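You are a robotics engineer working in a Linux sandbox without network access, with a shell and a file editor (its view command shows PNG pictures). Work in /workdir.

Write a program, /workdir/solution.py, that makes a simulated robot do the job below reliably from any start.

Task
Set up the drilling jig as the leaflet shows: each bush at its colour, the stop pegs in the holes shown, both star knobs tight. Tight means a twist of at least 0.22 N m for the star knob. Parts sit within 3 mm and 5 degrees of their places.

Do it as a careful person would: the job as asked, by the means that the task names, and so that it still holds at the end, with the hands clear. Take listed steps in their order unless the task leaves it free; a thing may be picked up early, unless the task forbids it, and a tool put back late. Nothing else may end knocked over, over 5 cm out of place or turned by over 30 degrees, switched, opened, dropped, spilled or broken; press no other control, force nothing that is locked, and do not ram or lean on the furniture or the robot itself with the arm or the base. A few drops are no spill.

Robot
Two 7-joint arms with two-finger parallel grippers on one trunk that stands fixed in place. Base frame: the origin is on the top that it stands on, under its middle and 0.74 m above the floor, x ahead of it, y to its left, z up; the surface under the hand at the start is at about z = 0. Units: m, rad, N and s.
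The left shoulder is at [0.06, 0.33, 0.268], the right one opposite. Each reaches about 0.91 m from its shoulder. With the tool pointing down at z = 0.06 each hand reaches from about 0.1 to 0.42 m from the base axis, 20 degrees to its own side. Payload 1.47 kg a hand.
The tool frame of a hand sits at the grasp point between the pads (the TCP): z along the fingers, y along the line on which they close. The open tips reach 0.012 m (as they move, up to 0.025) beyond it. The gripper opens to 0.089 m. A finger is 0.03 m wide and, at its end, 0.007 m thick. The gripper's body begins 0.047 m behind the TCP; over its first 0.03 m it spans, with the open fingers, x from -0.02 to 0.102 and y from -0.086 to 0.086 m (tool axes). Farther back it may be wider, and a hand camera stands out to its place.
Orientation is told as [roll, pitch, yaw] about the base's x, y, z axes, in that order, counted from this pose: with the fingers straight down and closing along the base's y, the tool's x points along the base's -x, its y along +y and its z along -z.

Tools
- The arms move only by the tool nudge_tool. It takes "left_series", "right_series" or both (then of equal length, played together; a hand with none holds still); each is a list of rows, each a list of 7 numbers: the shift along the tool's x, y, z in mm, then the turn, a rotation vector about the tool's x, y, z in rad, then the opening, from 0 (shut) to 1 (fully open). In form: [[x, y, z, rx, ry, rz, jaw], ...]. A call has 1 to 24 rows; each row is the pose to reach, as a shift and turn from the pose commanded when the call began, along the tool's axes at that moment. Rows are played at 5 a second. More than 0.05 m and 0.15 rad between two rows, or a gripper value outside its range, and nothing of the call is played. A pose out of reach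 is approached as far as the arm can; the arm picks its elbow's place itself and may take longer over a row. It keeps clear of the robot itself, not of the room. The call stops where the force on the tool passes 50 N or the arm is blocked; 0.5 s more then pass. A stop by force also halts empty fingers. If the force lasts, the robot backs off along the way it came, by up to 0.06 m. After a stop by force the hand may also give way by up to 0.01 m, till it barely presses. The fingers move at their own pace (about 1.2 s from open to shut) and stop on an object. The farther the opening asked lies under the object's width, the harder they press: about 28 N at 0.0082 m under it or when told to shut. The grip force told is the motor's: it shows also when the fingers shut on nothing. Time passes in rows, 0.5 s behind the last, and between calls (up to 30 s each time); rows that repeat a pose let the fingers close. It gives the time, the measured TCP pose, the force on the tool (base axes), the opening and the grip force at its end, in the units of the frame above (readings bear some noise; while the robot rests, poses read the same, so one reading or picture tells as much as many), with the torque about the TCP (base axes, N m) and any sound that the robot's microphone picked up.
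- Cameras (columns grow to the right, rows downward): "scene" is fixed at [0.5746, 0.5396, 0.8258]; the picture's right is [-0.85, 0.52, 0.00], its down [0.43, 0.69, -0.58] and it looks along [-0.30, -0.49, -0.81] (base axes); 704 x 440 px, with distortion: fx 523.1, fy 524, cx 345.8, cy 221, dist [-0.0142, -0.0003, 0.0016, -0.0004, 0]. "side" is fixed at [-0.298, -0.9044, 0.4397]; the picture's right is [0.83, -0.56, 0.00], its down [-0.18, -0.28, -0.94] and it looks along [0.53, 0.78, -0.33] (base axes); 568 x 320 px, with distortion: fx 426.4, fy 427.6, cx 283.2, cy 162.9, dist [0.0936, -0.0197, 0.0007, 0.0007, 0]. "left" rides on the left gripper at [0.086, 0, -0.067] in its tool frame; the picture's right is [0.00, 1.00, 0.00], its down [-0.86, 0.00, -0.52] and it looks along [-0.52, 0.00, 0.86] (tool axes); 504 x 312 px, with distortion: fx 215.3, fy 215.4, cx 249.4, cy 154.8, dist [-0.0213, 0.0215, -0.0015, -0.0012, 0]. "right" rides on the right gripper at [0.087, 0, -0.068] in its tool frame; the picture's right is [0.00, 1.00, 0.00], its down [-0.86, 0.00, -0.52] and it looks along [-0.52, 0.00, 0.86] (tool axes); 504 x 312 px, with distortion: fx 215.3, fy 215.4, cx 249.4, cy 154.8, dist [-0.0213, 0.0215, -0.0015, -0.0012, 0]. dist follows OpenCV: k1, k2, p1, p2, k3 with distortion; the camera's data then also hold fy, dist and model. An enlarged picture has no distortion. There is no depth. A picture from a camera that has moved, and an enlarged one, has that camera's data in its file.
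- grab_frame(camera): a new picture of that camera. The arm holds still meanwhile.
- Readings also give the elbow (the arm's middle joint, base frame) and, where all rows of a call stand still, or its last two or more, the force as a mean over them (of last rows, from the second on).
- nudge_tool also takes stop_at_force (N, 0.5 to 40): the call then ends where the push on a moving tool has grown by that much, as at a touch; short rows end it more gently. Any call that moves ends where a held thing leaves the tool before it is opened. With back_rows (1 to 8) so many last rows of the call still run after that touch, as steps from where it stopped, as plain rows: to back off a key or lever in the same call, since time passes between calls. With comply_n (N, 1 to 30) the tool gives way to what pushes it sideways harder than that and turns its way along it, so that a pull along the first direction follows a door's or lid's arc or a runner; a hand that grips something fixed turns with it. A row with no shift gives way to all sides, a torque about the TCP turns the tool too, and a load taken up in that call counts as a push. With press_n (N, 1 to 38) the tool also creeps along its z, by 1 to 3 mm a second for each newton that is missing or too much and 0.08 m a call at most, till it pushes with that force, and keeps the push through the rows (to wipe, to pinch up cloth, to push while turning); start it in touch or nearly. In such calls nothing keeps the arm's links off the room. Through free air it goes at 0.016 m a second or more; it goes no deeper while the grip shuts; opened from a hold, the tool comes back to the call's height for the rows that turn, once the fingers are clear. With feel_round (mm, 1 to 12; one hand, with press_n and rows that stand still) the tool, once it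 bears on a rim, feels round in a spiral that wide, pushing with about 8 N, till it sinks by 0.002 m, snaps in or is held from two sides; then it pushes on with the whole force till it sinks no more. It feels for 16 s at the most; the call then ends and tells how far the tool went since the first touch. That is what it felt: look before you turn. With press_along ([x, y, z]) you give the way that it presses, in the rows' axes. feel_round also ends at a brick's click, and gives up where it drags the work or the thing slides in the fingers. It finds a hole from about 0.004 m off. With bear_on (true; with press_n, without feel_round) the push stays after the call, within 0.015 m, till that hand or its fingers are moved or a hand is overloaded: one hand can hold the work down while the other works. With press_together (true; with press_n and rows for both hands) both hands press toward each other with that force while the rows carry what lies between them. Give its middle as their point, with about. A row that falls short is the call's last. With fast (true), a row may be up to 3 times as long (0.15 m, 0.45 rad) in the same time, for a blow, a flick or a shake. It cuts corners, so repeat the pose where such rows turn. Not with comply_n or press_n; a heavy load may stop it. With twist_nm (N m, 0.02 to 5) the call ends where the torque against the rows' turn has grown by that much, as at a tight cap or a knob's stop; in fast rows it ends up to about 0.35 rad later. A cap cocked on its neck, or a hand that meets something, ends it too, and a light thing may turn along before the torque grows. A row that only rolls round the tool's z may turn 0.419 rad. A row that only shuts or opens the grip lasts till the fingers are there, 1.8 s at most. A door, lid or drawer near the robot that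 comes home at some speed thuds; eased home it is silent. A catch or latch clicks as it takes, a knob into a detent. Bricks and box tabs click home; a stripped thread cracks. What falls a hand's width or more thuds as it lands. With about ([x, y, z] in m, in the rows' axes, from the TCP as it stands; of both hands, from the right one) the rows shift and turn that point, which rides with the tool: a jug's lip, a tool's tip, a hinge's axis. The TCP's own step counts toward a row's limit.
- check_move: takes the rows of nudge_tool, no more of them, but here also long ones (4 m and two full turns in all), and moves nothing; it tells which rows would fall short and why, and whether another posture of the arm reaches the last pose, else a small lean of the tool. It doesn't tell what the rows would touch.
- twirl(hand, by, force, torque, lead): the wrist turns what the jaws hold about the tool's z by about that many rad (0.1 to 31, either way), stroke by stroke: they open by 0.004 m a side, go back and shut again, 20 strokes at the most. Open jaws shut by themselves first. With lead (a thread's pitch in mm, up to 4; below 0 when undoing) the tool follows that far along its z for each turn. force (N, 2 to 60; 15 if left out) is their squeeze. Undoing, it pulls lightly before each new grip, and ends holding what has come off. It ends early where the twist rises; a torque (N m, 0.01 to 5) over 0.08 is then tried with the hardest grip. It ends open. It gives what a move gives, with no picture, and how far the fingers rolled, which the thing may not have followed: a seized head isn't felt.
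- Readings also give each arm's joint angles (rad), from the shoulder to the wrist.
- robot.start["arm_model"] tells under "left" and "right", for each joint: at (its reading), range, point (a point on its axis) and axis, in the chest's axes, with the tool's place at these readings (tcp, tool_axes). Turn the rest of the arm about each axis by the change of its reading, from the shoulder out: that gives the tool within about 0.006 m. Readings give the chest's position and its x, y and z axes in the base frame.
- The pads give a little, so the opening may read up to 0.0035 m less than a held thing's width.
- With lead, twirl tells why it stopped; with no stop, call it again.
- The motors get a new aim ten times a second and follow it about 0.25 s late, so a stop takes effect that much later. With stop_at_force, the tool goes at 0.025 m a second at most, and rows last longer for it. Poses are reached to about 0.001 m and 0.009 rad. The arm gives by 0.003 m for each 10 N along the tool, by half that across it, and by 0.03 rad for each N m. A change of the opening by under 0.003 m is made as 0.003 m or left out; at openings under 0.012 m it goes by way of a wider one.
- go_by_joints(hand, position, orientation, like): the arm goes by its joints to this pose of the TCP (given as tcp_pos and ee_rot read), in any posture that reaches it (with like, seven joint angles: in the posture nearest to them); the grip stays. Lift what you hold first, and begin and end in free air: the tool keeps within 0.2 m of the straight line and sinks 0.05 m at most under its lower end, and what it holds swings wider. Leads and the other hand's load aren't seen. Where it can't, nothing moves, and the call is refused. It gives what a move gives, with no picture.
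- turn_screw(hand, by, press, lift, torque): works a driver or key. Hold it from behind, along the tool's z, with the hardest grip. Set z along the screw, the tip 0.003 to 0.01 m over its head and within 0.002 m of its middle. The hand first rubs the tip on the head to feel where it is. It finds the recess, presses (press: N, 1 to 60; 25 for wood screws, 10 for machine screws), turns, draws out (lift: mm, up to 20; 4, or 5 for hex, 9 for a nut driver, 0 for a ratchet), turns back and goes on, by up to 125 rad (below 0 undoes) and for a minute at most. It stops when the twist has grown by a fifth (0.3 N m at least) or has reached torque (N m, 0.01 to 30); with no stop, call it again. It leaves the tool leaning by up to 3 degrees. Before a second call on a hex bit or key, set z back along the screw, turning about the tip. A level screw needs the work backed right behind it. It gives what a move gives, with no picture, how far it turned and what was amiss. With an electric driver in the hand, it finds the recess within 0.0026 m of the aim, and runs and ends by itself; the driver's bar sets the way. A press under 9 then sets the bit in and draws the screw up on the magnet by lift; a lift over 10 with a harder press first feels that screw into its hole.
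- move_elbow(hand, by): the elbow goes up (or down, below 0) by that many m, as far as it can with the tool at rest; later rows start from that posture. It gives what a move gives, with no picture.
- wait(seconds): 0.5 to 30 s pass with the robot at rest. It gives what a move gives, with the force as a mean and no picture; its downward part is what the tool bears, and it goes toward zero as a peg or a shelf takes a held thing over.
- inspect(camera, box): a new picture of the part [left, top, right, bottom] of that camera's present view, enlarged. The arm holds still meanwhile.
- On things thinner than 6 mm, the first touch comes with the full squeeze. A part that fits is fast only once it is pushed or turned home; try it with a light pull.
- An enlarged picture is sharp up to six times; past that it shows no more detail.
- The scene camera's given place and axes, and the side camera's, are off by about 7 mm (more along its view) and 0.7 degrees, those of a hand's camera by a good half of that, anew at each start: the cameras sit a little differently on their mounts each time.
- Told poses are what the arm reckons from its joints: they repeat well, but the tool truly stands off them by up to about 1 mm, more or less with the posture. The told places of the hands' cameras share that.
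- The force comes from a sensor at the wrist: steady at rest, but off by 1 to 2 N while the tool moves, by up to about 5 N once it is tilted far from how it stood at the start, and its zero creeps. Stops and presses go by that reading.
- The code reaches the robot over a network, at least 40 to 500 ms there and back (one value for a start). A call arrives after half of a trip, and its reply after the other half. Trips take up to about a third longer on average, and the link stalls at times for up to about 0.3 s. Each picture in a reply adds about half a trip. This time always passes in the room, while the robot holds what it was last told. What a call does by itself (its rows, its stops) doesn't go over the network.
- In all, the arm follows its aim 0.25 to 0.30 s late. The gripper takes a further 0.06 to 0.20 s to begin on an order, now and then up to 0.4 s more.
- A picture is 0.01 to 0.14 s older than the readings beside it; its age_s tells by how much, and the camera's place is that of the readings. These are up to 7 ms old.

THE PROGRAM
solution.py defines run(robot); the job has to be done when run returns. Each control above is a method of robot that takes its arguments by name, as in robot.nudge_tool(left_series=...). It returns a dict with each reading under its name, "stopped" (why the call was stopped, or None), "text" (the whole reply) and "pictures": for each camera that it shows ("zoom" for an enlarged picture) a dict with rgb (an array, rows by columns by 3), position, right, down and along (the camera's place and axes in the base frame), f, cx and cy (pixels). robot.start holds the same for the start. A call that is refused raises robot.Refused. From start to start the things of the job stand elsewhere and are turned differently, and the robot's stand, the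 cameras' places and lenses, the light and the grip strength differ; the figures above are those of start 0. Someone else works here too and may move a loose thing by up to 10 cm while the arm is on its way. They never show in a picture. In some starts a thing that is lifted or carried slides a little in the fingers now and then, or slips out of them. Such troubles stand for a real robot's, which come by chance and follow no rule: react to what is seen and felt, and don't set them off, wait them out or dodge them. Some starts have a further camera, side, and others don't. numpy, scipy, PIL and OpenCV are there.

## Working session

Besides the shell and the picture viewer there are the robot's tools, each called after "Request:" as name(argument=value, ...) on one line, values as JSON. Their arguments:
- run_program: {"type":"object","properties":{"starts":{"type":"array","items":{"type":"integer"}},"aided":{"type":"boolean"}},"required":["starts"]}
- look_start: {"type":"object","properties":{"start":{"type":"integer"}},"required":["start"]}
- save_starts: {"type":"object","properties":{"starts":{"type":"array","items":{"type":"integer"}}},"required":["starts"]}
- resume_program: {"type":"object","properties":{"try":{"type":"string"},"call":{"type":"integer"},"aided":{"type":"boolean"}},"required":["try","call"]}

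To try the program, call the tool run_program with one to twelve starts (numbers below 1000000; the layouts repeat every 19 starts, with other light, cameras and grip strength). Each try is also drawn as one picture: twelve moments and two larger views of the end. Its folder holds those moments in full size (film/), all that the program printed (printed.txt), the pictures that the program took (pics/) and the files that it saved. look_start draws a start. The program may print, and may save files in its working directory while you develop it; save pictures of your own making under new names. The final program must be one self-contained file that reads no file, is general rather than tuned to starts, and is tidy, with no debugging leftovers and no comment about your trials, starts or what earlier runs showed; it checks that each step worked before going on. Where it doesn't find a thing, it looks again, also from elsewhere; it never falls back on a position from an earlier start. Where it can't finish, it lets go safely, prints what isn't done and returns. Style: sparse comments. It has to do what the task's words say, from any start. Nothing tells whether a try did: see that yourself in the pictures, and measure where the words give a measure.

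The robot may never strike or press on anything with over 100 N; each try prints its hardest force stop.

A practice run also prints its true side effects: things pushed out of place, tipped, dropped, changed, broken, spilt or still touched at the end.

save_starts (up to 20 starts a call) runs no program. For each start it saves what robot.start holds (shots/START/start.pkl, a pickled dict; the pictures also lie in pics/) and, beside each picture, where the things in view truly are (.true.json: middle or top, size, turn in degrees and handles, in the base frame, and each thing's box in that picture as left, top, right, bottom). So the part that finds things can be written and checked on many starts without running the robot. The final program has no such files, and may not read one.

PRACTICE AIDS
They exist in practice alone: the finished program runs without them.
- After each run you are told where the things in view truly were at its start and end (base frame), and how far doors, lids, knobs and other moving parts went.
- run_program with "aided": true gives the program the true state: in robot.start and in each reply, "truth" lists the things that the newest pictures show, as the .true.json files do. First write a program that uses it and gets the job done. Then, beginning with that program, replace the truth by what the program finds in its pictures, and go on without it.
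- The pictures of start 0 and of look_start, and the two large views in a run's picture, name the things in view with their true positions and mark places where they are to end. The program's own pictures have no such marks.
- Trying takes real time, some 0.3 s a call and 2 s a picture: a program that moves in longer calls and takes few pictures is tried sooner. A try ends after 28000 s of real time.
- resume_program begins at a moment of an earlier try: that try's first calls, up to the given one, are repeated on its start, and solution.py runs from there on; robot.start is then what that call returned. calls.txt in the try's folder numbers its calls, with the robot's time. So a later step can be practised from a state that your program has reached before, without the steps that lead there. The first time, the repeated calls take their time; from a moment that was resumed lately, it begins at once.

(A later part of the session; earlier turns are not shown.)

```bash
cd /workdir && cat src/50_grips.py src/52_hands.py
```

```text
# ---------------------------------------------------------------- grips

# Per kind, in mm: width between the pads, height of the grip on the part, and its depths from the tips, best first.
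HOLDS = {'fence': (18, 27, 9, 4), 'riser': (36, 22, 12, 5), 'bar': (38, 7, 6, 4), 'washer': (24, 1.25, 3.25, 1.8, 0.3),
         'knob': (35, 18.5, 9.5, 4), 'peg': (22, 23, 6.5, 3), **dict.fromkeys(BORES, (22, 20, 4.8, 3))}
TURNS = {'fence': 2, 'bar': 1, 'riser': 4, 'knob': 6}
# In mm above its seat: where a part first meets what it goes into or onto, and where the fingers may let go of it.
ENTRIES = {'riser': STUD_TOP - PLATE_TOP, 'bar': STUD_TOP - 48, 'washer': STUD_TOP - BAR_TOP,
           'knob': STUD_TOP - BAR_TOP - 2.5, **SHANKS}
EARLY = {'fence': 4, 'washer': 7, 'peg': 7, **dict.fromkeys(BORES, 7)}
REGRIP_COST, PASS_COST, SHIFT_COST = 1.6, 3.5, 5.5
ROLLS = (-0.13, 0.13, -0.26, 0.26)


class Grip:
    """A tool pose in the part's frame. The part's point centre lies deep from the tips and across from the pads' middle.

    With roll the pads come down askew to the part's faces, and turn it square as they close."""

    def __init__(self, cost, width, R, centre, deep, across=0.0, roll=0.0):
        self.cost, self.width = cost + 6 * abs(roll), width * MM
        self.T, self.squared = (pose(np.array(centre) * MM - r @ [across * MM, 0, tip_reach(self.width) - deep * MM], r)
                                for r in (R @ turn(X * roll), R))


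def lean_of(grasp):
    """The angle between the tool's axis and the part's."""
    return np.pi - tilt_of(grasp)


def variants(kind, T):
    n = TURNS.get(kind, 24)
    return [T @ flat_pose(0, 0, 0, 2 * np.pi * k / n) for k in range(n)]


def can_stand(grip):
    """Whether the hand can set the part upright on the bench in this grip."""
    fingers = finger_points(round(grip.width / MM))
    return apply(grip.T, HAND_POINTS)[:, 2].min() > 8 * MM and apply(grip.T, fingers)[:, 2].min() > -8 * MM


def upper_grips(kind):
    """Grips that leave the part's underside free."""
    width, height, *depths = HOLDS[kind]
    leans = [0.0] + [s * lean for lean in (0.15, 0.3, 0.45, 0.65, 0.9) for s in (-1, 1)]
    offsets = {'riser': (0, -8, 8, -15, 15), 'fence': (0,), 'bar': (0,)}.get(kind, (0, -8, 8))
    yaws = {'fence': (np.pi / 2,), 'bar': (np.pi / 2, -np.pi / 2)}.get(kind, (0.0,))
    places = (0, -25, 25, -50, 50) if kind in ('fence', 'bar') else (0,)
    slants = [(lean, 0.0) for lean in leans] + [(0.0, roll) for roll in ROLLS if kind == 'fence']
    grips = [Grip(2 * abs(lean) + abs(across) / 35 + abs(along) / 45 + 0.4 * depths.index(deep),
                  width, tool_down(yaw, lean), (0, along, height), deep, across, roll)
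             for (lean, roll), across, yaw, along, deep in itertools.product(slants, offsets, yaws, places, depths)]
    return [grip for grip in grips if can_stand(grip)]


def lower_grips(kind):
    """Grips on a part that has tipped, which leave its top free for the other hand."""
    if kind == 'fence':
        return [Grip(0.3 * abs(lean) + abs(along) / 60, width, R @ turn(Z * flip) @ turn(Y * lean), (0, along, height), 5, roll=roll)
                for width, R, height in ((24, turn(Y * np.pi / 2) @ turn(Z * np.pi / 2), 25), (18, turn(Z * np.pi / 2), 17))
                for flip in (0, np.pi) for along in (-25, 25, -73, 73) for lean in (0, -0.3, 0.3) for roll in (0, *ROLLS)]
    if kind == 'bar':
        return [Grip(abs(lean) + abs(along) / 60 - deep / 20, 38, turn(Z * yaw) @ turn(Y * lean), (0, along, 7), deep)
                for yaw in (np.pi / 2, -np.pi / 2) for along in (-25, 25, -50, 50)
                for lean, deep in ((0, 6), (0, 4), (-0.2, 2.5), (0.2, 2.5), (-0.45, -1), (0.45, -1))]
    if kind == 'washer':
        return []
    width, height, deep = {'riser': (36, 7, 8), 'knob': (18.5, 5, 5)}.get(kind, (16, 5, 5))
    grips = [Grip(abs(lean) + abs(across) / 20, width, turn(Y * lean), (0, 0, height), deep, across)
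             for lean in (0, -0.3, 0.3, -0.6, 0.6) for across in (0, -8, 8, -12, 12)]
    return grips + [Grip(abs(lean - 1.45), width, tool_down(0, s * lean), (0, 0, height), deep, s * across)
                    for s in (-1, 1) for lean, across in ((1.34, 10), (1.57, 10), (1.9, 10), (2.2, 10))]


def shifting_grips(kind):
    """Grips on a short part that has tipped and lies against something, only to carry it into the open."""
    if kind in ('fence', 'bar', 'washer'):
        return []
    (width, height, *_), length = HOLDS[kind], SHAPES[kind].hull[:, 2].max() / MM
    end_to_end = turn(X * np.pi / 2) @ turn(Y * np.pi / 2)
    grips = [Grip(abs(across) / 20, length, turn(Z * lean) @ end_to_end @ turn(Z * flip), (0, 0, length / 2), 5, across)
             for lean in ((0,) if kind in ROUND else (0, -0.3, 0.3, 0.52)) for flip in (0, np.pi) for across in (0, -7, 7, -11, 11)]
    return grips + [Grip(abs(across) / 20, width, tool_down(0, side * lean), (0, 0, height), 4, across)
                    for side in (-1, 1) for lean in (1.25, 1.57, 1.9, 2.2, 2.8) for across in (0, -8, 8, -13, 13)]


GRIPS = {kind: sorted(upper_grips(kind), key=lambda grip: grip.cost) for kind in HOLDS}
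PASSES = {kind: lower_grips(kind) for kind in HOLDS}
SHIFTS = {kind: shifting_grips(kind) for kind in HOLDS}


def hand_room(T, gap, solids):
    """Free space round the hand at a pose and on its way there; the body counts as needing 5 mm more."""
    fingers, least = finger_points(round(gap / MM)), 0.012
    for at in (T, backed(T, 0.02), backed(T, 0.05), shifted(T, Z * 0.02)):
        least = min(clearance(apply(at, fingers), solids, least), clearance(apply(at, HAND_POINTS), solids, least + 0.005) - 0.005)
        if least < 0:
            break
    return least


class Planner:
    """Chooses the arm, the grip and the places for a part."""

    def __init__(self, room):
        self.room, self.chance, self.used_spots = room, np.random.default_rng(0), []

    def stands(self, arm, poses, tool, gaps, without):
        """(cost, part's pose, opening) for those of the part's poses at which the arm can hold it so, best first."""
        room, likely, sure = self.room, [], []
        for T in poses:
            at = T @ tool
            _, radius, _, lean_x, lean_y, twist = arm.polar(at)
            lean = np.hypot(lean_x, lean_y)
            if abs(twist) < 2.7 and lean < 1.15 and radius < 0.76 and room.keeps_off_bases(arm, at) \
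                    and min(apply(at, finger_points(round(gaps[0] / MM)))[:, 2].min() + 4.3 * MM, apply(at, HAND_POINTS)[:, 2].min()) > 5 * MM:
                likely.append((0.5 * lean + 0.1 * (twist / 2) ** 4 + 2 * max(0.0, radius - 0.45), T))
        solids = [s for s in room.solids([without])[1:] if s.distance(poses[0][:3, 3]) < 0.3] if likely else []
        for least, T in sorted(likely, key=lambda option: option[0]) + [(np.inf, None)]:
            sure.sort(key=lambda option: option[0])
            while sure and sure[0][0] < least + 0.05:
                option = sure.pop(0)
                if all(room.posture(arm, backed(option[1] @ tool, by)) is not None for by in (0.0, 0.05)):
                    yield option
            if T is not None:
                free = [(hand_room(T @ tool, gap, solids), gap) for gap in gaps]
                sure += sorted((least + 1.2 * np.exp(-f / 0.002) + 30 * (max(gaps) - gap), T, gap) for f, gap in free if f > 0.7 * MM)[:1]

    def picks(self, arm, thing, grip, T=None):
        return self.stands(arm, variants(thing.kind, thing.T if T is None else T), grip.T,
                           (grip.width + 0.008, grip.width + 0.014), thing)

    def places(self, arm, thing, tool, width, T):
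        return self.stands(arm, variants(thing.kind, T), tool, (width + 0.006,), thing)

    def seats(self, arm, thing, tool, width, goal):
        """Ways to put the part in its seat with this grasp. A knob has to be held squarely, to be turned."""
        off_axis = np.hypot(*inv(tool)[:2, 3]) > 2.5 * MM and thing.kind == 'knob'
        if off_axis or lean_of(tool) > (0.05 if thing.kind == 'knob' else 0.52):
            return iter(())
        return self.places(arm, thing, tool, width, shifted(goal, Z * EARLY.get(thing.kind, 0) * MM))

    def plans(self, thing, goal, whim):
        """(arm, grip, part's pose, opening) to take a part by, best first; whim is how far chance may change their order."""
        found = []
        for grip in GRIPS[thing.kind]:
            if sum(plan[0] < grip.cost + 0.1 - whim for plan in found) >= 5:
                break
            for arm in self.room.arms:
                picks = list(itertools.islice(self.picks(arm, thing, grip), 2))
                if picks:
                    then = next(self.seats(arm, thing, grip.squared, grip.width, goal), (REGRIP_COST,))[0]
                    found += [(grip.cost + cost + then, arm, grip, T, gap) for cost, T, gap in picks]
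        for extra, grips in ((PASS_COST, PASSES), (SHIFT_COST, SHIFTS)) if tilt_of(thing.T) > 0.6 else ():
            for grip, arm in itertools.product(grips[thing.kind] * (len(found) < 6 or whim > 0.7), self.room.arms):
                found += [(extra + grip.cost + cost, arm, grip, T, gap)
                          for cost, T, gap in itertools.islice(self.picks(arm, thing, grip), 2)]
        found.sort(key=lambda plan: plan[0] + whim * self.chance.random())
        log('plans', thing.kind, len(found), ' | '.join(f'{c:.2f} {a.side[0]} g{g.cost:.2f} lean{lean_of(g.T):.2f} gap{gap * 1e3:.0f} r{a.polar(T @ g.T)[1]:.3f} tw{a.polar(T @ g.T)[5]:.1f}' for c, a, g, T, gap in found[:3]))
        return [plan[1:] for plan in found]

    def resting_places(self, arm, goal):
        """Free places on the bench for the held part, upright or as it lay; with a goal, such as it can go on there from."""
        thing, room = arm.held, self.room
        tilt = tilt_of(arm.origin) if lean_of(arm.grasp) > 1.1 else 0.0
        rests = min(RESTS[thing.kind][::-1], key=lambda poses: abs(tilt_of(poses[0]) - tilt))
        solids = room.solids()[1:]
        spots = grid((0.3, 0), 0.16, 0.52, 0.02).reshape(-1, 3)
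        spots = spots[np.abs(spots[:, 1] - room.plate.T[1, 3]) < 0.53]
        free = np.min([s.distance(spots + Z * 0.005) for s in solids], axis=0) - min(thing.shape.radius, 0.03)
        cost = 30 * np.maximum(0.06 - free, 0) + np.linalg.norm(spots - arm.T[:3, 3], axis=1)
        for point, radius in [(a.base, 0.22) for a in room.arms] + [(spot, 0.09) for spot in self.used_spots]:
            cost += 0.5 * (np.linalg.norm((spots - point)[:, :2], axis=1) < radius)
        tips = apply(inv(arm.grasp), finger_points(round(arm.gap / MM)))
        lift = 0.0 if tilt else max(0.0, 1.5 * MM - tips[:, 2].min())

        def leads_on(T, other):
            if tilt:
                return any(next(self.picks(other, thing, grip, T), None) for grip in PASSES[thing.kind] if grip.cost < 0.5)
            return any(next(self.picks(other, thing, grip, T), None) and next(self.seats(other, thing, grip.T, grip.width, goal), None)
                       for grip in GRIPS[thing.kind][:14])

        for spot, rest in itertools.product(spots[np.argsort(cost)[:360:3]] if lift < 0.01 else (), rests[::len(rests) // 6 + 1]):
            T = shifted(rest, spot + Z * lift)
            if clearance(np.vstack([s.surface(0.01) for s in thing.solids(T)]), solids) > 0.02:
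                place = next(self.places(arm, thing, inv(arm.grasp), arm.gap, T), None)
                if place and (goal is None or any(leads_on(shifted(place[1], -Z * lift), other) for other in room.arms)):
                    yield place[1]

    def drags(self, thing):
        """(arm, tool pose with the shut fingertips on the part's top, shift) to draw a part into the open, best first."""
        room, skin = self.room, np.vstack([s.surface(0.004) for s in thing.solids()])
        low, top = skin[:, 2].min(), skin[skin[:, 2] > skin[:, 2].max() - MM].mean(0)
        walls = [s for s in room.solids([thing]) if s.surface(1)[:, 2].max() > low + 2.5 * MM]
        least = clearance(skin, walls, 2 * MM) - MM

        def openness(way):
            end = thing.middle + way
            return clearance(end[None], walls, 0.07) - max(0.0, *(0.21 - np.linalg.norm(end - arm.base) for arm in room.arms))

        ways = [length * turn(Z * a) @ X for a in np.arange(16) * np.pi / 8 for length in (0.04, 0.085)[:1 + (low < 3 * MM)]]
        for way in sorted(ways, key=openness, reverse=True)[:12] if least > -4 * MM else ():
            if all(clearance(skin + s * way, walls) >= least for s in np.linspace(0.1, 1, 10)):
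                for lean, ahead, arm in itertools.product((0.0, -0.3, 0.3, 0.55, -0.55), (0.0, 0.006), room.arms):
                    R = tool_down(0, lean)
                    tool = pose(-R @ [np.sign(lean) * -0.016, 0, tip_reach(0)], R)
                    turns = [flat_pose(*(top + ahead * unit(way)), a) for a in np.arange(24) * np.pi / 12]
                    for _, T, _ in itertools.islice(self.stands(arm, turns, tool, (0.0,), thing), 3):
                        if all(next(self.stands(arm, [shifted(T, s * way)], tool, (0.0,), thing), None) for s in (0.3, 0.6, 1)):
                            yield arm, T @ tool, way

    def meetings(self, giver, taker):
        """(part's pose in the air, taker's tool in the part's frame, its width) for a hand-over."""
        thing, room, give = giver.held, self.room, inv(giver.grasp)
        hand = [s.moved(give) for s in HAND_BODY + finger_solids(giver.gap) + finger_solids(giver.gap + 0.012)]
        options = []
        for grip in GRIPS[thing.kind]:
            for T in variants(thing.kind, np.eye(4))[::3 if thing.kind in ROUND else 1] if lean_of(grip.T) < 0.01 else ():
                free = hand_room(T @ grip.T, grip.width + 0.012, hand)
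                if free > 1.5 * MM:
                    options.append((0.5 * grip.cost + 2 * np.exp(-free / 0.005), T @ grip.T, grip.width))
        solids, across = room.solids(), unit(taker.base - giver.base)
        for _, take, width in sorted(options, key=lambda option: option[0])[:8]:
            apart = unit(give[:3, 2] - take[:3, 2])
            down = unit(np.cross(apart, np.cross(give[:3, 2] + take[:3, 2] + 0.05 * give[:3, 0], apart)))
            for roll, point in itertools.product((0, -0.5, 0.5, 1.57, -1.57, 3.14), ((0.3, 0, 0.3), (0.36, 0, 0.38))):
                R = np.column_stack([across, -Z, np.cross(across, -Z)]) @ np.array([apart, down, np.cross(apart, down)])
                T = pose(point, turn(Y * roll) @ R)
                if all(clearance(apply(at, HAND_POINTS), solids) > 0.04 and room.posture(arm, at) is not None
                       for arm, tool in ((giver, give), (taker, take)) for at in (T @ tool, backed(T @ tool, 0.08))):
                    yield T, take, width
                    break
# ---------------------------------------------------------------- taking and carrying

IN_HAND = np.array([3, 0.7, 3, 1, 5, 1])


def corners_of(thing, T=None, grow=1.25):
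    points = apply(thing.T if T is None else T, thing.shape.hull)
    middle = (points.min(0) + points.max(0)) / 2
    return middle + (points - middle) * grow


def hover_for(thing):
    return 0.12 if thing.shape.radius > 0.05 else 0.07


class Hands:
    """Takes parts, passes them from hand to hand and sets them down."""

    def __init__(self, room, eyes):
        self.room, self.eyes, self.planner = room, eyes, Planner(room)

    def pick(self, thing, goal, whim):
        """The arm that now holds the part; None if the part has shifted, so that the grip has to be chosen anew."""
        room = self.room
        for arm, grip, T, gap in self.planner.plans(thing, goal, whim)[:10]:
            if room.travel(arm, backed(T @ grip.T, hover_for(thing))) and arm.reaches([T @ grip.T]):
                break
        else:
            raise Cornered(f'no grip on the {thing.name} can be reached')
        arm.set_gap(gap + 0.02)
        tool = inv(thing.T) @ T @ grip.T
        distance, angle = self.eyes.look_again(arm, thing)
        at, solids = thing.T @ tool, room.solids([thing])
        if distance > 2.5 * MM or angle > 0.07:
            if distance > 6 * MM or angle > 0.2 or hand_room(at, gap, solids) < 0.6 * MM or not arm.reaches([at]):
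                return None
        tips = apply(shifted(at, -Z * 2 * MM), finger_points(round(gap / MM)))
        self.close_on(arm, thing, at, grip.width, gap, thing.kind == 'washer' and clearance(tips, solids) < 0)
        arm.origin, arm.grip, arm.grasp = thing.T, grip, inv(grip.squared) @ grip.T @ arm.grasp
        thing.T = arm.T @ arm.grasp
        self.note_hold(arm)
        self.lift(arm)
        return arm

    def lift(self, arm):
        thing = arm.held
        on_jig = self.room.plate.solids()[0].distance(thing.middle * [1, 1, 0]) < 1e-6
        up = arm.raised(0.025 + ENTRIES[thing.kind] * MM * on_jig)
        if arm.follow([up], step=0.01, stop_at_force=35) or arm.follow([backed(arm.aim, 0.04)], step=0.02) or arm.is_empty:
            raise Trouble(f'the {thing.name} could not be lifted')

    def close_on(self, arm, thing, at, width, gap, shallow=False):
        """A shallow grip takes a thin part gently, with the fingertips pressed on what it lies on."""
        arm.opening = gap
        arm.follow([at], step=0.01, stop_at_force=5)
        if between(arm.T, at)[0] > 3 * MM:
            raise Cornered(f'the fingers met something on their way to the {thing.name}')
        if shallow and arm.follow([shifted(at, -Z * 4 * MM)], step=0.5 * MM, stop_at_force=2):
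            arm.follow([shifted(arm.aim, -Z * 5 * MM)], step=3 * MM)
        arm.width, arm.shallow = width, shallow
        arm.set_gap(width - (4 if shallow else 11) * MM)
        if arm.is_empty or arm.gap > width + 4 * MM:
            if shallow:
                arm.follow([shifted(arm.aim, Z * 6 * MM)])
            arm.set_gap(gap)
            raise Cornered(f'the fingers missed the {thing.name}')
        arm.held, arm.grasp, arm.bias = thing, inv(arm.T) @ thing.T, np.zeros(3)

    def note_hold(self, arm):
        """Sees how the closing fingers have centred and turned the part, and notes how it looks there."""
        thing = arm.held
        view = arm.look(corners_of(thing))
        axes, back = view.tool[:3, :3], inv(view.tool)
        T, score = fit([view], thing.shape, thing.T, (2, 3, 0.1, 1.5, 1.5, 4), 3 * MM, axes=axes)
        if score > 0.3:
            free, better = fit([view], thing.shape, T, IN_HAND, 2 * MM, axes=axes)
            free = back @ free
            was, now = (apply(back @ at, thing.shape.middle) for at in (thing.T, T))
            log('hold', thing.kind, round(score, 2), round(better, 2), (now - was) * 1e3, np.degrees(turn_of((back @ T)[:3, :3] @ arm.grasp[:3, :3].T)))
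            doubt = np.array([0.5, 0, 9]) * MM
            middle = now - np.clip(now - was, -doubt, doubt)
            arm.grasp = free if better > score + 0.15 else shifted(free, middle - apply(free, thing.shape.middle))
            arm.bias = (free - arm.grasp)[:3, 3]

    def has_slid(self, arm):
        """Measures the part in the fingers anew."""
        thing, was = arm.held, arm.grasp
        if arm.is_empty:
            raise Trouble(f'the {thing.name} has left the fingers')
        view = arm.look(corners_of(thing, arm.T @ was, 1.25 + 0.01 / thing.shape.radius))

        def measure(start, wide=1.0):
            return fit([view], thing.shape, start, wide * IN_HAND, wide * 3 * MM, axes=view.tool[:3, :3])

        best, most = measure(view.tool @ shifted(was, arm.bias))
        if most < 0.8:
            angles = np.linspace(-0.24, 0.24, 7 if thing.shape.radius > 0.05 else 3)
            starts = [moved_by(was, np.r_[x * MM, 0, z * MM, 0, angle, 0], apply(inv(was), Z * 0.018))
                      for x, z, angle in itertools.product((-6, 0, 6), (0, 6), angles)]
            other = max((measure(view.tool @ shifted(start, arm.bias), 1.5) for start in starts), key=lambda f: f[1])
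            other, score = max(other, measure(other[0]), key=lambda f: f[1])
            if score > most + 0.08:
                best, most = other, score
        if most < 0.3:
            raise Trouble(f'the {thing.name} is not to be seen in the fingers')
        now = shifted(inv(view.tool) @ best, -arm.bias)
        middle = apply(was, thing.shape.middle)
        moved, ray = apply(now, thing.shape.middle) - middle, unit(middle - arm.camera[:3, 3])
        log('held', thing.kind, round(most, 2), moved * 1e3, np.degrees(turn_of(now[:3, :3] @ was[:3, :3].T)), 'across', round(np.linalg.norm(np.cross(moved, ray)) * 1e3, 2), 'along', round(moved @ ray * 1e3, 2))
        slid = np.linalg.norm(np.cross(moved, ray)) > 0.7 * MM or abs(moved @ ray) > 3 * MM or between(was, now)[1] > 0.043
        if slid:
            arm.grasp = now
        return slid

    def release(self, arm, T):
        arm.set_gap(arm.width + 0.007)
        arm.held.T, arm.held = T, None

    def let_go(self, arm, T):
        thing = arm.held
        self.release(arm, T)
        top = backed(arm.aim, 0.03)
        if arm.follow([top], step=0.01, stop_at_force=6):
            arm.set_gap(arm.width + 0.014)
            if arm.follow([top], step=0.01, stop_at_force=6):
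                raise Trouble(f'the fingers caught on something beside the {thing.name}')
        arm.follow([backed(arm.aim, hover_for(thing) - 0.03)])
        arm.set_gap(arm.width + 0.03)

    def set_down(self, arm, goal=None):
        """Sets the held part on a free place on the bench, or else puts it back where it was taken from."""
        thing, room = arm.held, self.room
        free = (T for onward in (goal, None) for T in itertools.islice(self.planner.resting_places(arm, onward), 4))
        for T in itertools.chain(free, [arm.origin] * (arm.origin is not None)):
            if room.travel(arm, shifted(T @ inv(arm.grasp), Z * 0.06)) and arm.reaches([T @ inv(arm.grasp)]):
                self.planner.used_spots.append(T[:3, 3])
                self.has_slid(arm)
                at = T @ inv(arm.grasp)
                arm.follow([shifted(at, Z * 0.008)], step=0.01, stop_at_force=4) \
                    or arm.follow([shifted(at, -Z * 0.004)], step=0.001, stop_at_force=2.5)
                log('>> set down', (arm.T - at)[:3, 3] * 1e3)
                if arm.T[2, 3] < at[2, 3] + (0.003 if tilt_of(T) < 0.1 and T is not arm.origin else 0.008):
                    return self.let_go(arm, T if T is arm.origin else shifted(T, -Z * apply(T, thing.shape.hull)[:, 2].min()))
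                arm.follow([shifted(arm.aim, Z * 0.06)])
        raise Trouble(f'there is no place to set the {thing.name} down')

    def lower_and_let_go(self, arm):
        arm.follow([shifted(arm.aim, -Z * arm.aim[2, 3])], step=0.01, stop_at_force=3)
        self.let_go(arm, arm.T @ arm.grasp)

    def drag(self, thing):
        """Draws a part that no grip fits into the open, under the shut fingertips."""
        for arm, at, way in itertools.islice(self.planner.drags(thing), 8):
            if self.room.travel(arm, backed(at, 0.06)) and arm.reaches([at, shifted(at, way)]):
                arm.set_gap(0.0)
                if arm.follow([shifted(at, Z * 0.004)], step=0.01, stop_at_force=3) \
                        or arm.follow([shifted(at, -Z * 0.004)], step=MM, stop_at_force=2):
                    arm.follow([shifted(arm.aim, -Z * 1.5 * MM)])
                    if between(arm.T, at)[0] < 0.006:
                        arm.follow([shifted(arm.aim, way)], step=0.005, stop_at_force=12)
                        thing.T = shifted(thing.T, (arm.T - at)[:3, 3] * [1, 1, 0])
                log('>> dragged', way * 1e3, (arm.T - at)[:3, 3] * 1e3)
                arm.follow([backed(arm.aim, 0.06)], step=0.02)
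                return arm.set_gap(0.05)

    def hand_over(self, giver):
        """Passes the held part to the other hand, which takes it from its top."""
        room, thing, taker = self.room, giver.held, self.room.other(giver)
        for T, take, width in itertools.islice(self.planner.meetings(giver, taker), 6):
            if (room.travel(giver, T @ inv(giver.grasp)) and room.travel(taker, backed(T @ take, 0.08), alone=False)
                    and taker.reaches([T @ take])):
                break
        else:
            raise Trouble(f'the hands find no way to pass the {thing.name}')
        taker.set_gap(width + 0.03)
        self.has_slid(giver)
        thing.T = giver.T @ giver.grasp
        views = [arm.look(corners_of(thing, grow=1.5)) for arm in (giver, taker)]
        views[1].screens += [s.moved(giver.T) for s in finger_solids(giver.gap)]
        thing.T, score = fit(views, thing.shape, thing.T, (2, 2, 2, 2, 2, 2), 3 * MM)
        log('meeting', round(score, 2), (thing.T - giver.T @ giver.grasp)[:3, 3] * 1e3, np.degrees(turn_of(thing.T[:3, :3] @ (giver.T @ giver.grasp)[:3, :3].T)))
        if score < 0.3:
            raise Trouble(f'the {thing.name} is not to be seen between the hands')
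        at = thing.T @ take
        if thing.kind == 'bar':
            thing.T = marks_of(views[1], thing.T)[0]
        self.close_on(taker, thing, at, width, width + 0.012)
        giver.set_gap(giver.width + 0.012)
        giver.held = taker.origin = taker.grip = None
        giver.follow([backed(giver.aim, 0.08)], step=0.01, stop_at_force=8)
        self.note_hold(taker)
        return taker
```

```bash
cd /workdir && cat src/54_fitter.py src/60_job.py; cat exp/trace.py exp/drop.py
```

```text
# ---------------------------------------------------------------- putting parts in their seats

PITCH, TIGHT, STROKE = 1.25, 0.4, 2.4
PUSH_FITS = ('peg', *BORES)
SEATED = 2.2 * MM
FEELERS = [pose(np.array([x, y, -3]) * MM) for x, y in ((0, 0), (1.3, 0), (-1.3, 0), (0, 1.3), (0, -1.3))]


class Fitter(Hands):
    """Brings a held part to its seat, which is told in the frame of the part that it goes on."""

    def bring(self, arm, base, seat):
        """Takes the part over its seat. Returns the seat as seen from there; None if this grasp won't do."""
        room, thing = self.room, arm.held
        for _ in range(3):
            for _, T, _ in itertools.islice(self.planner.seats(arm, thing, inv(arm.grasp), arm.width, base.T @ seat), 5):
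                T = shifted(T, -Z * EARLY.get(thing.kind, 0) * MM)
                at = T @ inv(arm.grasp)
                if room.travel(arm, shifted(at, Z * (ENTRIES[thing.kind] * MM + 0.045))) and arm.reaches([at]):
                    break
            else:
                return None
            if not self.has_slid(arm):
                return self.sighted(arm, base, arm.look(cube(T[:3, 3], 0.045))) @ inv(base.T) @ T
        return None

    def sighted(self, arm, base, view):
        """The base's pose as this arm's camera has it."""
        T = arm.plate if base is self.room.plate else base.T
        screens = self.room.low([base]) + (arm.held.solids(view.tool @ arm.grasp) if arm.held else [])
        seen, score = fit([view], base.shape, T, (1, 1, 0.3, 0, 0, 0.3), 1.5 * MM, screens)
        log('base', round(score, 2), (seen - T)[:3, 3] * 1e3, round(np.degrees(yaw_of(seen) - yaw_of(T)), 2))
        return seen if score > 0.45 else T

    def push(self, arm, floor, most, zero, step=MM):
        """Goes down, giving way sideways, till the tool is down to floor or pushes with most. Returns its height."""
        for _ in range(50):
            force, height = arm.force - zero, arm.T[2, 3]
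            if force[2] > most or height < floor or (arm.held and arm.is_empty):
                break
            if np.abs(force).max() < 1 and height > floor + 3 * MM:
                if not arm.follow([shifted(arm.aim, Z * (floor + MM - arm.aim[2, 3]))], step=2 * MM, stop_at_force=min(3, most)):
                    continue
                arm.nudge([arm.aim] * 2)
                force = arm.force - zero
            side = 0.25 * MM * force[:2] * (np.linalg.norm(force[:2]) > 0.6)
            if arm.nudge([shifted(arm.aim, [*side, -step])] * 2)['stopped']:
                break
        return arm.T[2, 3]

    def relax(self, arm):
        arm.nudge([pose(arm.T[:3, 3], arm.aim[:3, :3])] * 2)

    def unload(self, arm, zero):
        """Eases off by the force, for when the robot has moved the commanded pose by itself."""
        for _ in range(5):
            if np.linalg.norm(arm.force - zero) > 2:
                arm.nudge([shifted(arm.aim, 0.45 * MM * (arm.force - zero))] * 2)
        arm.aim = pose(arm.T[:3, 3], arm.aim[:3, :3])

    def insert(self, arm, goal):
        """Lowers the part into its seat and lets go."""
        thing = arm.held
        kind, at, entry = thing.kind, goal @ inv(arm.grasp), ENTRIES[thing.kind] * MM
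        level, tight = at[2, 3], kind in PUSH_FITS
        arm.follow([shifted(at, Z * (entry + 0.04))])
        if arm.follow([shifted(at, Z * (entry + 0.003))], step=0.01, stop_at_force=4):
            raise Trouble(f'the {thing.name} met something over its seat')
        arm.nudge([arm.aim] * 2)
        zero = arm.force
        if kind == 'knob':
            self.start_thread(arm, shifted(at, Z * entry), zero)
            return self.screw_down(arm, goal)
        floor = level + (entry - 6 * MM if tight else -MM)
        allowed = entry - 1.5 * MM if tight else max(EARLY.get(kind, 0) + 1, 2) * MM
        for feeler in FEELERS if arm.shallow else ():
            arm.follow([shifted(at, Z * entry) @ feeler])
            if self.push(arm, floor, 2, zero) - level <= allowed or arm.is_empty:
                break
        if arm.shallow:
            self.relax(arm)
            return self.let_go(arm, goal)
        above = self.push(arm, floor, 6, zero) - level
        log('>> probe', kind, (arm.T - at)[:3, 3] * 1e3, 'depth', round((entry - above) * 1e3, 1), 'tool x', at[:2, 0])
        for on_rim in (above > allowed, True):
            if on_rim and not arm.is_empty:
                arm.nudge([arm.aim] * 4, press_n=8, feel_round=3 if tight else 4, press_along=(arm.aim[:3, :3].T @ -Z).tolist())
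                above = arm.T[2, 3] - level
                self.unload(arm, zero)
            if above < entry - 1.2 * MM and (tight or above > allowed):
                above = self.push(arm, floor, 22 if tight else 14, zero) - level
            self.relax(arm)
            log('>> in', kind, (arm.T - at)[:3, 3] * 1e3, round(above * 1e3, 1), 'x err', round((arm.T - at)[:2, 3] @ unit(at[:2, 0]) * 1e3, 2), 'y err', round((arm.T - at)[:2, 3] @ unit(at[:2, 1]) * 1e3, 2))
            if above <= allowed or arm.is_empty:
                return self.let_go(arm, goal)
        raise Trouble(f'the {thing.name} did not find its way in')

    def start_thread(self, arm, at, zero):
        """Sets the knob on the stud's end, turns it a little and tries with a light pull whether the thread has taken."""
        for feeler in FEELERS:
            if arm.follow([at @ feeler], stop_at_force=6) or arm.is_empty:
                break
            self.push(arm, at[2, 3] - 3 * MM, 4, zero)
            log('>> probe knob', (arm.T - at)[:3, 3] * 1e3, 'x err', round((arm.T - at)[:2, 3] @ unit(at[:2, 0]) * 1e3, 2), 'y err', round((arm.T - at)[:2, 3] @ unit(at[:2, 1]) * 1e3, 2))
            arm.follow([arm.aim @ arm.grasp @ flat_pose(0, 0, 0, -a) @ inv(arm.grasp) for a in np.linspace(0.1, 0.8, 8)],
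                       twist_nm=TIGHT)
            self.relax(arm)
            if arm.follow([backed(arm.aim, 0.006)], step=MM, stop_at_force=4) and not arm.is_empty:
                return self.relax(arm)
        raise Trouble('the knob did not take the thread')

    def screw_down(self, arm, goal):
        """Turns the knob down its stud until two tries in a row meet the full twist, and lets go."""
        knob, stops = arm.held, 0
        try:
            for _ in range(8):
                arm.set_gap(0.05)
                back = np.clip(arm.chain.spin * arm.q[6] + STROKE / 2, -3, 3)
                arm.follow([pose([*goal[:2, 3], arm.aim[2, 3]], tool_down(yaw_of(arm.aim) + np.pi + back))])
                reply = arm.call('twirl', hand=arm.side, by=5 * STROKE, force=20, torque=TIGHT, lead=PITCH)
                arm.aim = arm.T
                log('>> twirl', reply['stopped'], reply.get('fingers rolled'), (arm.T @ arm.grasp - goal)[:3, 3] * 1e3)
                stops = (stops if reply['fingers rolled'] < 0.5 else 0) + 1 if 'torque asked' in reply['text'] else 0
                if stops == 2:
                    knob.tight = True
                    return
                if (arm.T @ arm.grasp)[2, 3] < goal[2, 3] - 4 * MM:
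                    break
            raise Trouble('the knob did not become tight')
        finally:
            arm.width = 0.04
            self.let_go(arm, pose(goal[:3, 3], turn(Z * yaw_of(arm.T @ arm.grasp))))

    def tighten(self, knob, goal):
        """Takes hold of a knob that sits on its stud, and screws it down."""
        grip = GRIPS['knob'][0]
        ways = [(cost, arm, T, gap) for arm in self.room.arms for cost, T, gap in self.planner.picks(arm, knob, grip)]
        for _, arm, T, gap in sorted(ways, key=lambda way: way[0])[:6]:
            if self.room.travel(arm, backed(T @ grip.T, 0.06)) and arm.reaches([T @ grip.T]):
                arm.set_gap(gap)
                knob.T = T
                self.close_on(arm, knob, T @ grip.T, grip.width, gap)
                return self.screw_down(arm, goal)
        raise Trouble('the knob cannot be reached on its stud')

    def press_home(self, thing, goal):
        """Pushes on a part's top with the fingertips. Returns the arm, and how high over its seat the part ends."""
        gap, ways = 0.011 * (thing.kind in ('riser', 'washer')), []
        for lean, arm in itertools.product((0.0, -0.15, 0.15), self.room.arms):
            R = tool_down(0, lean)
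            tool = pose(Z * thing.shape.hull[:, 2].max() - R @ [np.sign(lean) * -0.016, 0, tip_reach(gap)], R)
            stands = self.planner.stands(arm, variants(thing.kind, shifted(goal, Z * 2 * MM)), tool, (gap,), thing)
            ways += [(cost + 8 * abs(lean) + sum(between(arm.T, T @ tool)), arm, shifted(T, -Z * 2 * MM) @ tool)
                     for cost, T, _ in itertools.islice(stands, 12 if not lean else 2)]
        for _, arm, at in sorted(ways, key=lambda way: way[0])[:5]:
            high = max(thing.T[2, 3] - goal[2, 3], 0)
            if self.room.travel(arm, shifted(at, Z * (high + 0.04))) and arm.reaches([at]):
                arm.set_gap(gap)
                zero = arm.force
                arm.follow([shifted(at, Z * (high + 0.003))], step=0.006, stop_at_force=3)
                above = self.push(arm, at[2, 3] - 0.003, 36 if thing.kind in PUSH_FITS else 15, zero, 2 * MM) - at[2, 3]
                log('>> pressed', thing.kind, round(above * 1e3, 1), (arm.T - at)[:3, 3] * 1e3)
                self.relax(arm)
                arm.follow([shifted(arm.aim, Z * hover_for(thing))], step=0.02)
                arm.set_gap(0.05)
                return arm, above
        raise Trouble(f'the {thing.name} cannot be pressed home')

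    def cocked(self, view, thing, seat):
        """Fits of a bush or peg that sticks askew in the mouth of its hole."""
        mouth = Z * SHANKS[thing.kind] * MM
        starts = [seat @ pose(mouth, turn(0.15 * np.array([np.cos(a), np.sin(a), 0]))) @ pose(-Z * depth)
                  for a in np.arange(6) * np.pi / 3 for depth in (0.003, 0.007)]
        fits = [fit([view], thing.shape, T, (1.5, 1.5, 3, 6, 6, 0), 3 * MM, self.room.low([thing])) for T in starts]
        return [(T, 0.9 * score) for T, score in fits if np.hypot(*apply(inv(T) @ seat, mouth)[:2]) < 2.5 * MM]

    def find_in_seat(self, arm, thing, base, goal):
        """Looks whether the part is upright in or over its seat, and brings its pose up to date. Returns its height or None."""
        kind, entry = thing.kind, ENTRIES[thing.kind] * MM
        middle = apply(goal, thing.shape.middle)
        for aside in (None, 0.0, 2.0)[arm is None:]:
            arm = arm if aside is None else self.eyes.come_close(middle, thing.shape.radius, aside)
            if arm is None:
                continue
            view = arm.look(cube(middle + Z * entry / 4, thing.shape.radius + 0.012 + entry / 4))
            seat = self.sighted(arm, base, view) @ inv(base.T) @ goal
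            play = 0.5 if thing.shape.radius > 0.05 else 0.15
            slack = (play, play, 3, 2, 2, {'knob': 10, 'riser': 8}.get(kind, 0 if kind in ROUND else 1))
            yaws = {'knob': (0, 0.35, 0.7), 'riser': (0, 0.3, -0.3)}.get(kind, (0,))
            fits = [fit([view], thing.shape, seat @ flat_pose(0, 0, z, yaw), slack, 3 * MM, self.room.low([thing]))
                    for z in np.arange(0, entry + MM, max(0.004, entry / 8)) for yaw in yaws]
            if kind in PUSH_FITS and max(score for _, score in fits) < 0.55:
                fits += self.cocked(view, thing, seat)
            T, score = max(fits, key=lambda f: f[1] - 3 * abs(f[0][2, 3] - seat[2, 3]))
            log('>> seen', kind, round(score, 2), round(painted(view, thing.shape, T)[0], 2), (T - seat)[:3, 3] * 1e3, round(np.degrees(tilt_of(T)), 1), round(np.degrees(yaw_of(inv(seat) @ T)), 1))
            upside_down = kind == 'fence' and pins_toward(view, T) < 0
            end_for_end = kind == 'bar' and between(T, marks_of(view, T)[0])[1] > 1
            if score > 0.4 and tilt_of(T) < np.radians(16 if kind in PUSH_FITS else 7) and not (upside_down or end_for_end):
                thing.T = flat_pose(*T[:2, 3], goal[2, 3] + T[2, 3] - seat[2, 3], yaw_of(T))
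                return T[2, 3] - seat[2, 3]
        return None

    def settle(self, arm, thing, base, goal):
        """Sees that a part is in its seat, and presses or screws it home where that is needed."""
        pressed = False
        for _ in range(4):
            height = self.find_in_seat(arm, thing, base, goal)
            if thing.kind == 'washer' and (height is None or abs(height) > SEATED):
                thing.T = shifted(goal, Z * ENTRIES['washer'] * MM)
                above, thing.T = self.press_home(thing, goal)[1], goal
                return abs(above) < 1.4 * MM
            if height is None or (thing.kind == 'riser' and abs(wrap(yaw_of(inv(goal) @ thing.T), np.pi / 2)) > 0.06):
                return False
            if thing.kind == 'knob':
                if thing.tight:
                    return height < SEATED
                self.tighten(thing, goal)
                arm = None
            elif pressed or (abs(height) < SEATED and thing.kind not in PUSH_FITS):
                thing.T[2, 3] = goal[2, 3]
                return True
            else:
                arm, above = self.press_home(thing, goal)
                pressed = abs(above) < SEATED
        return False
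# ---------------------------------------------------------------- the job

ATTEMPTS = 16


class Job:
    def __init__(self, robot):
        self.room = Room(robot)
        self.eyes = Eyes(self.room)
        self.hands = Fitter(self.room, self.eyes)
        self.lost_at = self.at_hand = None
        self.left_to_do, self.misses = ['everything'], 0

    def look_round(self):
        """Finds the jig and the parts and reads the leaflet. Returns the steps: (kind, kind of its base, seat in mm)."""
        room, eyes = self.room, self.eyes
        for arm in room.arms:
            arm.follow([shifted(arm.T, Z * max(0.0, 0.37 - arm.T[2, 3]))])
        for arm in room.arms:
            room.park(arm)
        eyes.find_plate()
        eyes.find_leaflet()
        for arm in room.arms[::-1]:
            eyes.learn_camera(arm)
        eyes.find_leaflet()
        pegs = eyes.read_leaflet()
        eyes.take_stock()
        log('STOCK', pegs, eyes.missing()); compare(room, room.arms[0].robot.start)
        if not room.all_of('bar'):
            raise Trouble('the guide bar was not found')
        steps = [('fence', 'plate', (32, 0, 5))] + [('riser', 'plate', (*stud, PLATE_TOP)) for stud in STUDS]
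        steps += [('bar', 'plate', (10, 0, 48))] + [('washer', 'plate', (*stud, BAR_TOP)) for stud in STUDS]
        steps += [('knob', 'plate', (*stud, BAR_TOP + 2.5)) for stud in STUDS]
        steps += [(colour, 'bar', (*hole, 0.5)) for colour, hole in zip(room.all_of('bar')[0].marks, BUSH_HOLES)]
        return steps + [('peg', 'plate', (*hole, 4)) for hole in pegs]

    def loose(self, kind, goal, failures):
        """A part of this kind that is not in the jig yet."""
        room = self.room
        for afresh in (False, True):
            if afresh:
                room.things = [t for t in room.things if t.fitted or t is room.plate]
            if kind in self.eyes.missing():
                self.eyes.take_stock(self.lost_at)
            things = [t for t in room.all_of(kind) if not t.fitted]
            if things:
                return sorted(things, key=lambda t: np.linalg.norm(t.middle - goal[:3, 3]))[failures // 5 % len(things)]
        raise Missing(f'a {NAMES[kind]} was not found')

    def holder(self):
        return next((arm for arm in self.room.arms if arm.held), None)

    def is_home(self, base, goal):
        thing = self.at_hand
        return np.linalg.norm((thing.T - goal)[:2, 3]) < 0.015 and self.hands.settle(None, thing, base, goal)

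    def advance(self, kind, base, seat, attempt, failures):
        """Takes a step as far as it goes in one go. True once the part sits in its place."""
        hands, goal, arm = self.hands, base.T @ seat, self.holder()
        regrip = arm is not None and failures % 3 == 0
        if arm is None:
            if self.at_hand and self.at_hand.doubtful:
                if self.is_home(base, goal):
                    return True
                self.room.things.remove(self.at_hand)
                self.lost_at, self.at_hand = self.at_hand.middle, None
            self.at_hand = self.loose(kind, goal, failures)
            if self.is_home(base, goal):
                return True
            if self.misses >= (2 if self.at_hand.kind == 'washer' or tilt_of(self.at_hand.T) > 0.1 else 3):
                self.misses = 0
                hands.drag(self.at_hand)
                raise Trouble(f'the {NAMES[kind]} had to be drawn into the open')
            arm = hands.pick(self.at_hand, goal, 0.25 * max(failures - 1, attempt - 3, 0))
            if arm is None:
                return False
            self.misses = 0
        regrip |= arm.grip in SHIFTS[kind]
        if lean_of(arm.grasp) > 1.1 and not regrip:
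            arm = hands.hand_over(arm)
        seen = None if regrip else hands.bring(arm, base, seat)
        if seen is None:
            hands.set_down(arm, goal)
            return False
        hands.insert(arm, seen)
        if not hands.settle(arm, self.at_hand, base, goal):
            self.at_hand.tight = False
            raise Trouble(f'the {NAMES[kind]} does not sit in its place')
        return True

    def recover(self):
        """Draws the hands back. A part that will not come along is let go."""
        for arm in self.room.arms:
            arm.call('wait', seconds=0.7)
            self.hands.relax(arm)
            if arm.held and arm.is_empty:
                self.hands.release(arm, arm.T @ arm.grasp)
            if arm.T[2, 3] > 0.16:
                continue
            up = arm.raised(0.075)
            if arm.follow([up], step=0.01, stop_at_force=25 if arm.held else 10):
                self.hands.relax(arm)
                if arm.held:
                    self.hands.release(arm, arm.T @ arm.grasp)
                else:
                    arm.set_gap(arm.gap + 0.008)
                arm.follow([up], step=0.01, stop_at_force=10)
        if self.at_hand and not self.holder():
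            self.at_hand.doubtful = True

    def do(self, kind, base_kind, place):
        base, seat, failures = self.room.all_of(base_kind)[0], pose(np.array(place) * MM), 0
        self.at_hand, self.misses, self.hands.planner.used_spots = None, 0, []
        for attempt in range(ATTEMPTS):
            log('STEP', kind, place, attempt)
            try:
                if self.advance(kind, base, seat, attempt, failures):
                    self.at_hand.fitted = True
                    return
            except Missing:
                raise
            except Exception as trouble:
                print(f'Trying again: {trouble}.'); log('TROUBLE', trouble)
                failures += 1
                self.misses += isinstance(trouble, Cornered)
                self.recover()
        raise Trouble(f'the {NAMES[kind]} could not be put in its place')

    def work(self):
        steps = self.look_round()
        for done, step in enumerate(steps):
            self.left_to_do = [NAMES[kind] for kind, _, _ in steps[done:]]
            self.do(*step)
        self.left_to_do = []

    def clear_hands(self):
        arm = self.holder()
        if arm:
            try:
                self.hands.set_down(arm)
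            except Trouble:
                if arm.held:
                    self.hands.lower_and_let_go(arm)
        for arm in self.room.arms:
            self.room.park(arm)


def run(robot):
    job = Job(robot)
    for part in (job.work, job.clear_hands):
        try:
            part()
        except Exception as trouble:
            print(f'Stopped: {trouble}.'); log('STOPPED', trouble)
    print('Not done: ' + ', '.join(job.left_to_do) if job.left_to_do else 'The jig is set up.')
import pickle, time, re
np.set_printoptions(precision=3, suppress=True, linewidth=220)
LOG = open('log.txt', 'a'); SHOTS = []; T0 = time.time(); NCALL = [0]
def log(*a):
    print(re.sub(r'np.float64\(([^)]*)\)', r'\1', ' '.join(map(str, a))), file=LOG, flush=True)
_call = Arm.call
def call(self, name, **kw):
    t = time.time()
    try:
        r = _call(self, name, **kw)
    except Trouble as e:
        log('   !! refused', name, e); raise
    NCALL[0] += 1
    opts = {k: v for k, v in kw.items() if not k.endswith('series') and k not in ('position', 'orientation', 'like', 'hand', 'camera', 'press_along')}
    head = f'   #{NCALL[0]} {self.side[0]} {name} {time.time() - t:.1f}s'
    if name == 'check_move':
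        if 'fall short' in r['text']: log(head, r['text'][17:200])
    elif name not in ('inspect', 'grab_frame'):
        known = ('time_s', 'left_', 'right_', 'chest', 'left joints', 'right joints')
        extra = ' | '.join(l for l in r['text'].split('\n') if not l.startswith(known + ('head pan', 'stops so far'))).replace('; the commanded pose is now the measured one', ' [=meas]').replace("; the commanded pose now lies on the row's line, as far along as the tool got", ' [line]').replace('the force on the tool changed by as much as was asked', 'touch').replace('it sank and bears again, or is held from two sides', 'sank')
        log(head, f"t={r.get('time_s')}", len(kw.get(self.side + '_series', [])), opts or '', 'p', self.T[:3, 3] * 1e3, 'F', self.force, 'gap %.1f' % (self.gap * 1e3), *(('q', self.q.round(2)) if name == 'go_by_joints' or 'twist_nm' in kw or 'reach' in extra else ()), extra)
    return r
Arm.call = call
_look = Arm.look
def look(self, *a, **k):
    v = _look(self, *a, **k)
    import sys
    f = sys._getframe(1)
    SHOTS.append(dict(tag=f'{f.f_back.f_code.co_name}.{f.f_code.co_name}', call=NCALL[0], hand=self.side, data=dict(rgb=v.rgb, position=v.told[:3, 3], right=v.told[:3, 0], down=v.told[:3, 1], along=v.told[:3, 2], f=v.f[0], fy=v.f[1], cx=v.centre[0], cy=v.centre[1], dist=v.dist),
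                      T={self.side: v.tool}, gap={self.side: self.gap}, mount=self.mount.copy(), truth=self.state.get('truth'), hue=self.hue))
    pickle.dump(SHOTS[-1], open('shots.seq', 'ab')); del SHOTS[-1]['data']
    log(f'   #{NCALL[0]} {self.side[0]} picture {len(SHOTS) - 1} {SHOTS[-1]["tag"]} zoom {v.f[0] / 215.3:.1f}')
    return v
Arm.look = look
def save_shots():
    pickle.dump(ERR, open('err.pkl', 'wb')); log('real time', time.time() - T0, 'cpu', time.process_time())

_aimed = Arm.aimed_at
def aimed_at(self, T, reply):
    if not reply['stopped']: ERR.append((NCALL[0], self.side, (T[:3, 3] - self.aim[:3, 3]) * 1e3, (self.T[:3, 3] - T[:3, 3]) * 1e3, np.degrees(turn_of(self.T[:3, :3] @ T[:3, :3].T))))
    _aimed(self, T, reply)
ERR = []; Arm.aimed_at = aimed_at
def importable():
    import sys, types
    M = types.ModuleType(Arm.__module__); M.__dict__.update(globals()); sys.modules[Arm.__module__] = M
def checkpoint(obj, arms):
    importable()
    keep = [a.robot for a in arms]
    for a in arms: a.robot = None
    pickle.dump(obj, open(f'check_{NCALL[0]}.pkl', 'wb'))
    for a, r in zip(arms, keep): a.robot = r
    log('CHECKPOINT', NCALL[0])

TNAMES = {'pinned fence': ('fence', 18.5), 'riser block': ('riser', 15), 'guide bar': ('bar', 7), 'wide washer': ('washer', 1.25), 'star knob': ('knob', 12.5), 'brass stop peg': ('peg', 16), 'bush holder': ('holder', 11), **{c + ' drill bush': (c, 13.25) for c in BORES}}
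def compare(room, start):
    seen = {(t['name'], tuple(t['centre'])): t for tr in [start.get('truth')] + [s['truth'] for s in SHOTS] for t in tr or []}
    for th in room.things:
        c = [(np.linalg.norm(d), d * 1e3, t['tilt']) for t in seen.values() if TNAMES.get(t['name'], (0,))[0] == th.kind for d in [apply(th.T, [0, 0, TNAMES[t['name']][1] * MM]) - t['centre']]]
        if c:
            b = min(c, key=lambda x: x[0]); log('CMP', 'BAD' if b[0] > 0.003 or abs(b[2] - np.degrees(tilt_of(th.T))) > 5 else 'ok ', th.kind, round(th.score, 2), b[1], b[2], round(np.degrees(tilt_of(th.T))))
    log('CMP leaflet', [(t['centre'], t['yaw']) for t in seen.values() if t['name'] == 'leaflet'])

_run = run
def run(robot):
    try:
        _run(robot)
    finally:
        save_shots()
_recover = Job.recover
def recover(self):
    import sys, traceback
    if not isinstance(sys.exc_info()[1], Trouble): log('EXCEPTION', traceback.format_exc())
    _recover(self)
Job.recover = recover
_bring = Fitter.bring; DROPPED = set(); RNG = []
FATE = {}
_lift = Hands.lift
def lift(self, arm):
    thing = arm.held
    if FATE.get('now') == 'low':
        FATE['now'] = None; h = RNG[0].uniform(0.008, 0.06)
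        arm.follow([shifted(arm.aim, Z * h)], step=0.01)
        poses = [shifted(arm.aim, Z * d) for d in (0.01, 0.02, 0.03, 0.04)]
        rows = arm.rows(poses); k = arm.side + '_series'
        for r in rows[k]: r[6] = min(1.0, (arm.width + 0.008) / FULL_GAP)
        arm.aimed_at(poses[-1], arm.call('nudge_tool', **rows)); arm.set_gap(arm.width - 0.011)
        log('DROPPED low', thing.kind, round(h * 1e3))
        raise Trouble('dropped for practice')
    _lift(self, arm)
Hands.lift = lift
def bring(self, arm, base, seat):
    room, thing = self.room, arm.held
    rng = RNG[0]
    if FATE.get('now') == 'high':
        FATE['now'] = None
        if True:
            way = ((base.T @ seat)[:3, 3] - arm.T[:3, 3]) * [1, 1, 0]
            for _ in range(5):
                T = shifted(arm.aim, way * rng.uniform(0, 1) - unit(way) * 0.05); T[2, 3] = rng.uniform(0.14, 0.18)
                if room.travel(arm, T) and room.line_is_clear(T, shifted(T, unit(way) * 0.1), room.hand_points(arm), room.solids()):
                    poses = [shifted(arm.aim, unit(way) * d) for d in (0.03, 0.07, 0.1)]
                    rows = arm.rows(poses); k = arm.side + '_series'
                    for r in rows[k]: r[6] = min(1.0, (arm.width + 0.02) / FULL_GAP)
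                    arm.aimed_at(poses[-1], arm.call('nudge_tool', **rows)); arm.opening = 0.0; arm.set_gap(0.0)
                    log('DROPPED', thing.kind, 'from', T[:3, 3] * 1e3, unit(way))
                    raise Trouble('dropped for practice')
    return _bring(self, arm, base, seat)
Fitter.bring = bring
def screw_down(self, arm, goal):
    arm.held.tight = True; arm.width = 0.04
    self.let_go(arm, pose(goal[:3, 3] + Z * 0.008, turn(Z * yaw_of(arm.T @ arm.grasp))))
Fitter.screw_down = screw_down
_settle = Fitter.settle
Fitter.settle = lambda self, arm, thing, base, goal: True if thing.kind == 'knob' and thing.tight else _settle(self, arm, thing, base, goal)
_do = Job.do; ATTEMPTS = 12
def do(self, kind, base_kind, place):
    if not RNG: RNG.append(np.random.default_rng(int(self.room.arms[0].lens['rgb'].sum())))
    p = {'washer': 0.75, 'bar': 1.0, 'fence': 0.5, 'riser': 0.3, 'knob': 0.45, 'peg': 0.35}.get(kind, 0.25)
    FATE['now'] = None if RNG[0].random() > p else 'low' if RNG[0].random() < 0.5 else 'high'
    try:
        _do(self, kind, base_kind, place); log('RESULT ok', kind)
    except Trouble as t:
        log('RESULT FAILED', kind, t)
        if kind in ('riser', 'bar'): raise
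        self.clear_hands()
        if isinstance(t, Missing): COUNTS[kind] -= 1
        elif self.at_hand in self.room.things: self.at_hand.fitted = True
Job.do = do
_note = Eyes.note
def note(self, thing):
    _note(self, thing)
    tr = [(np.round(np.array(t['centre']) * 1e3).tolist(), t['tilt']) for t in SHOTS[-1]['truth'] or [] if TNAMES.get(t['name'], (0,))[0] == thing.kind]
    log('      truth', tr)
Eyes.note = note
```

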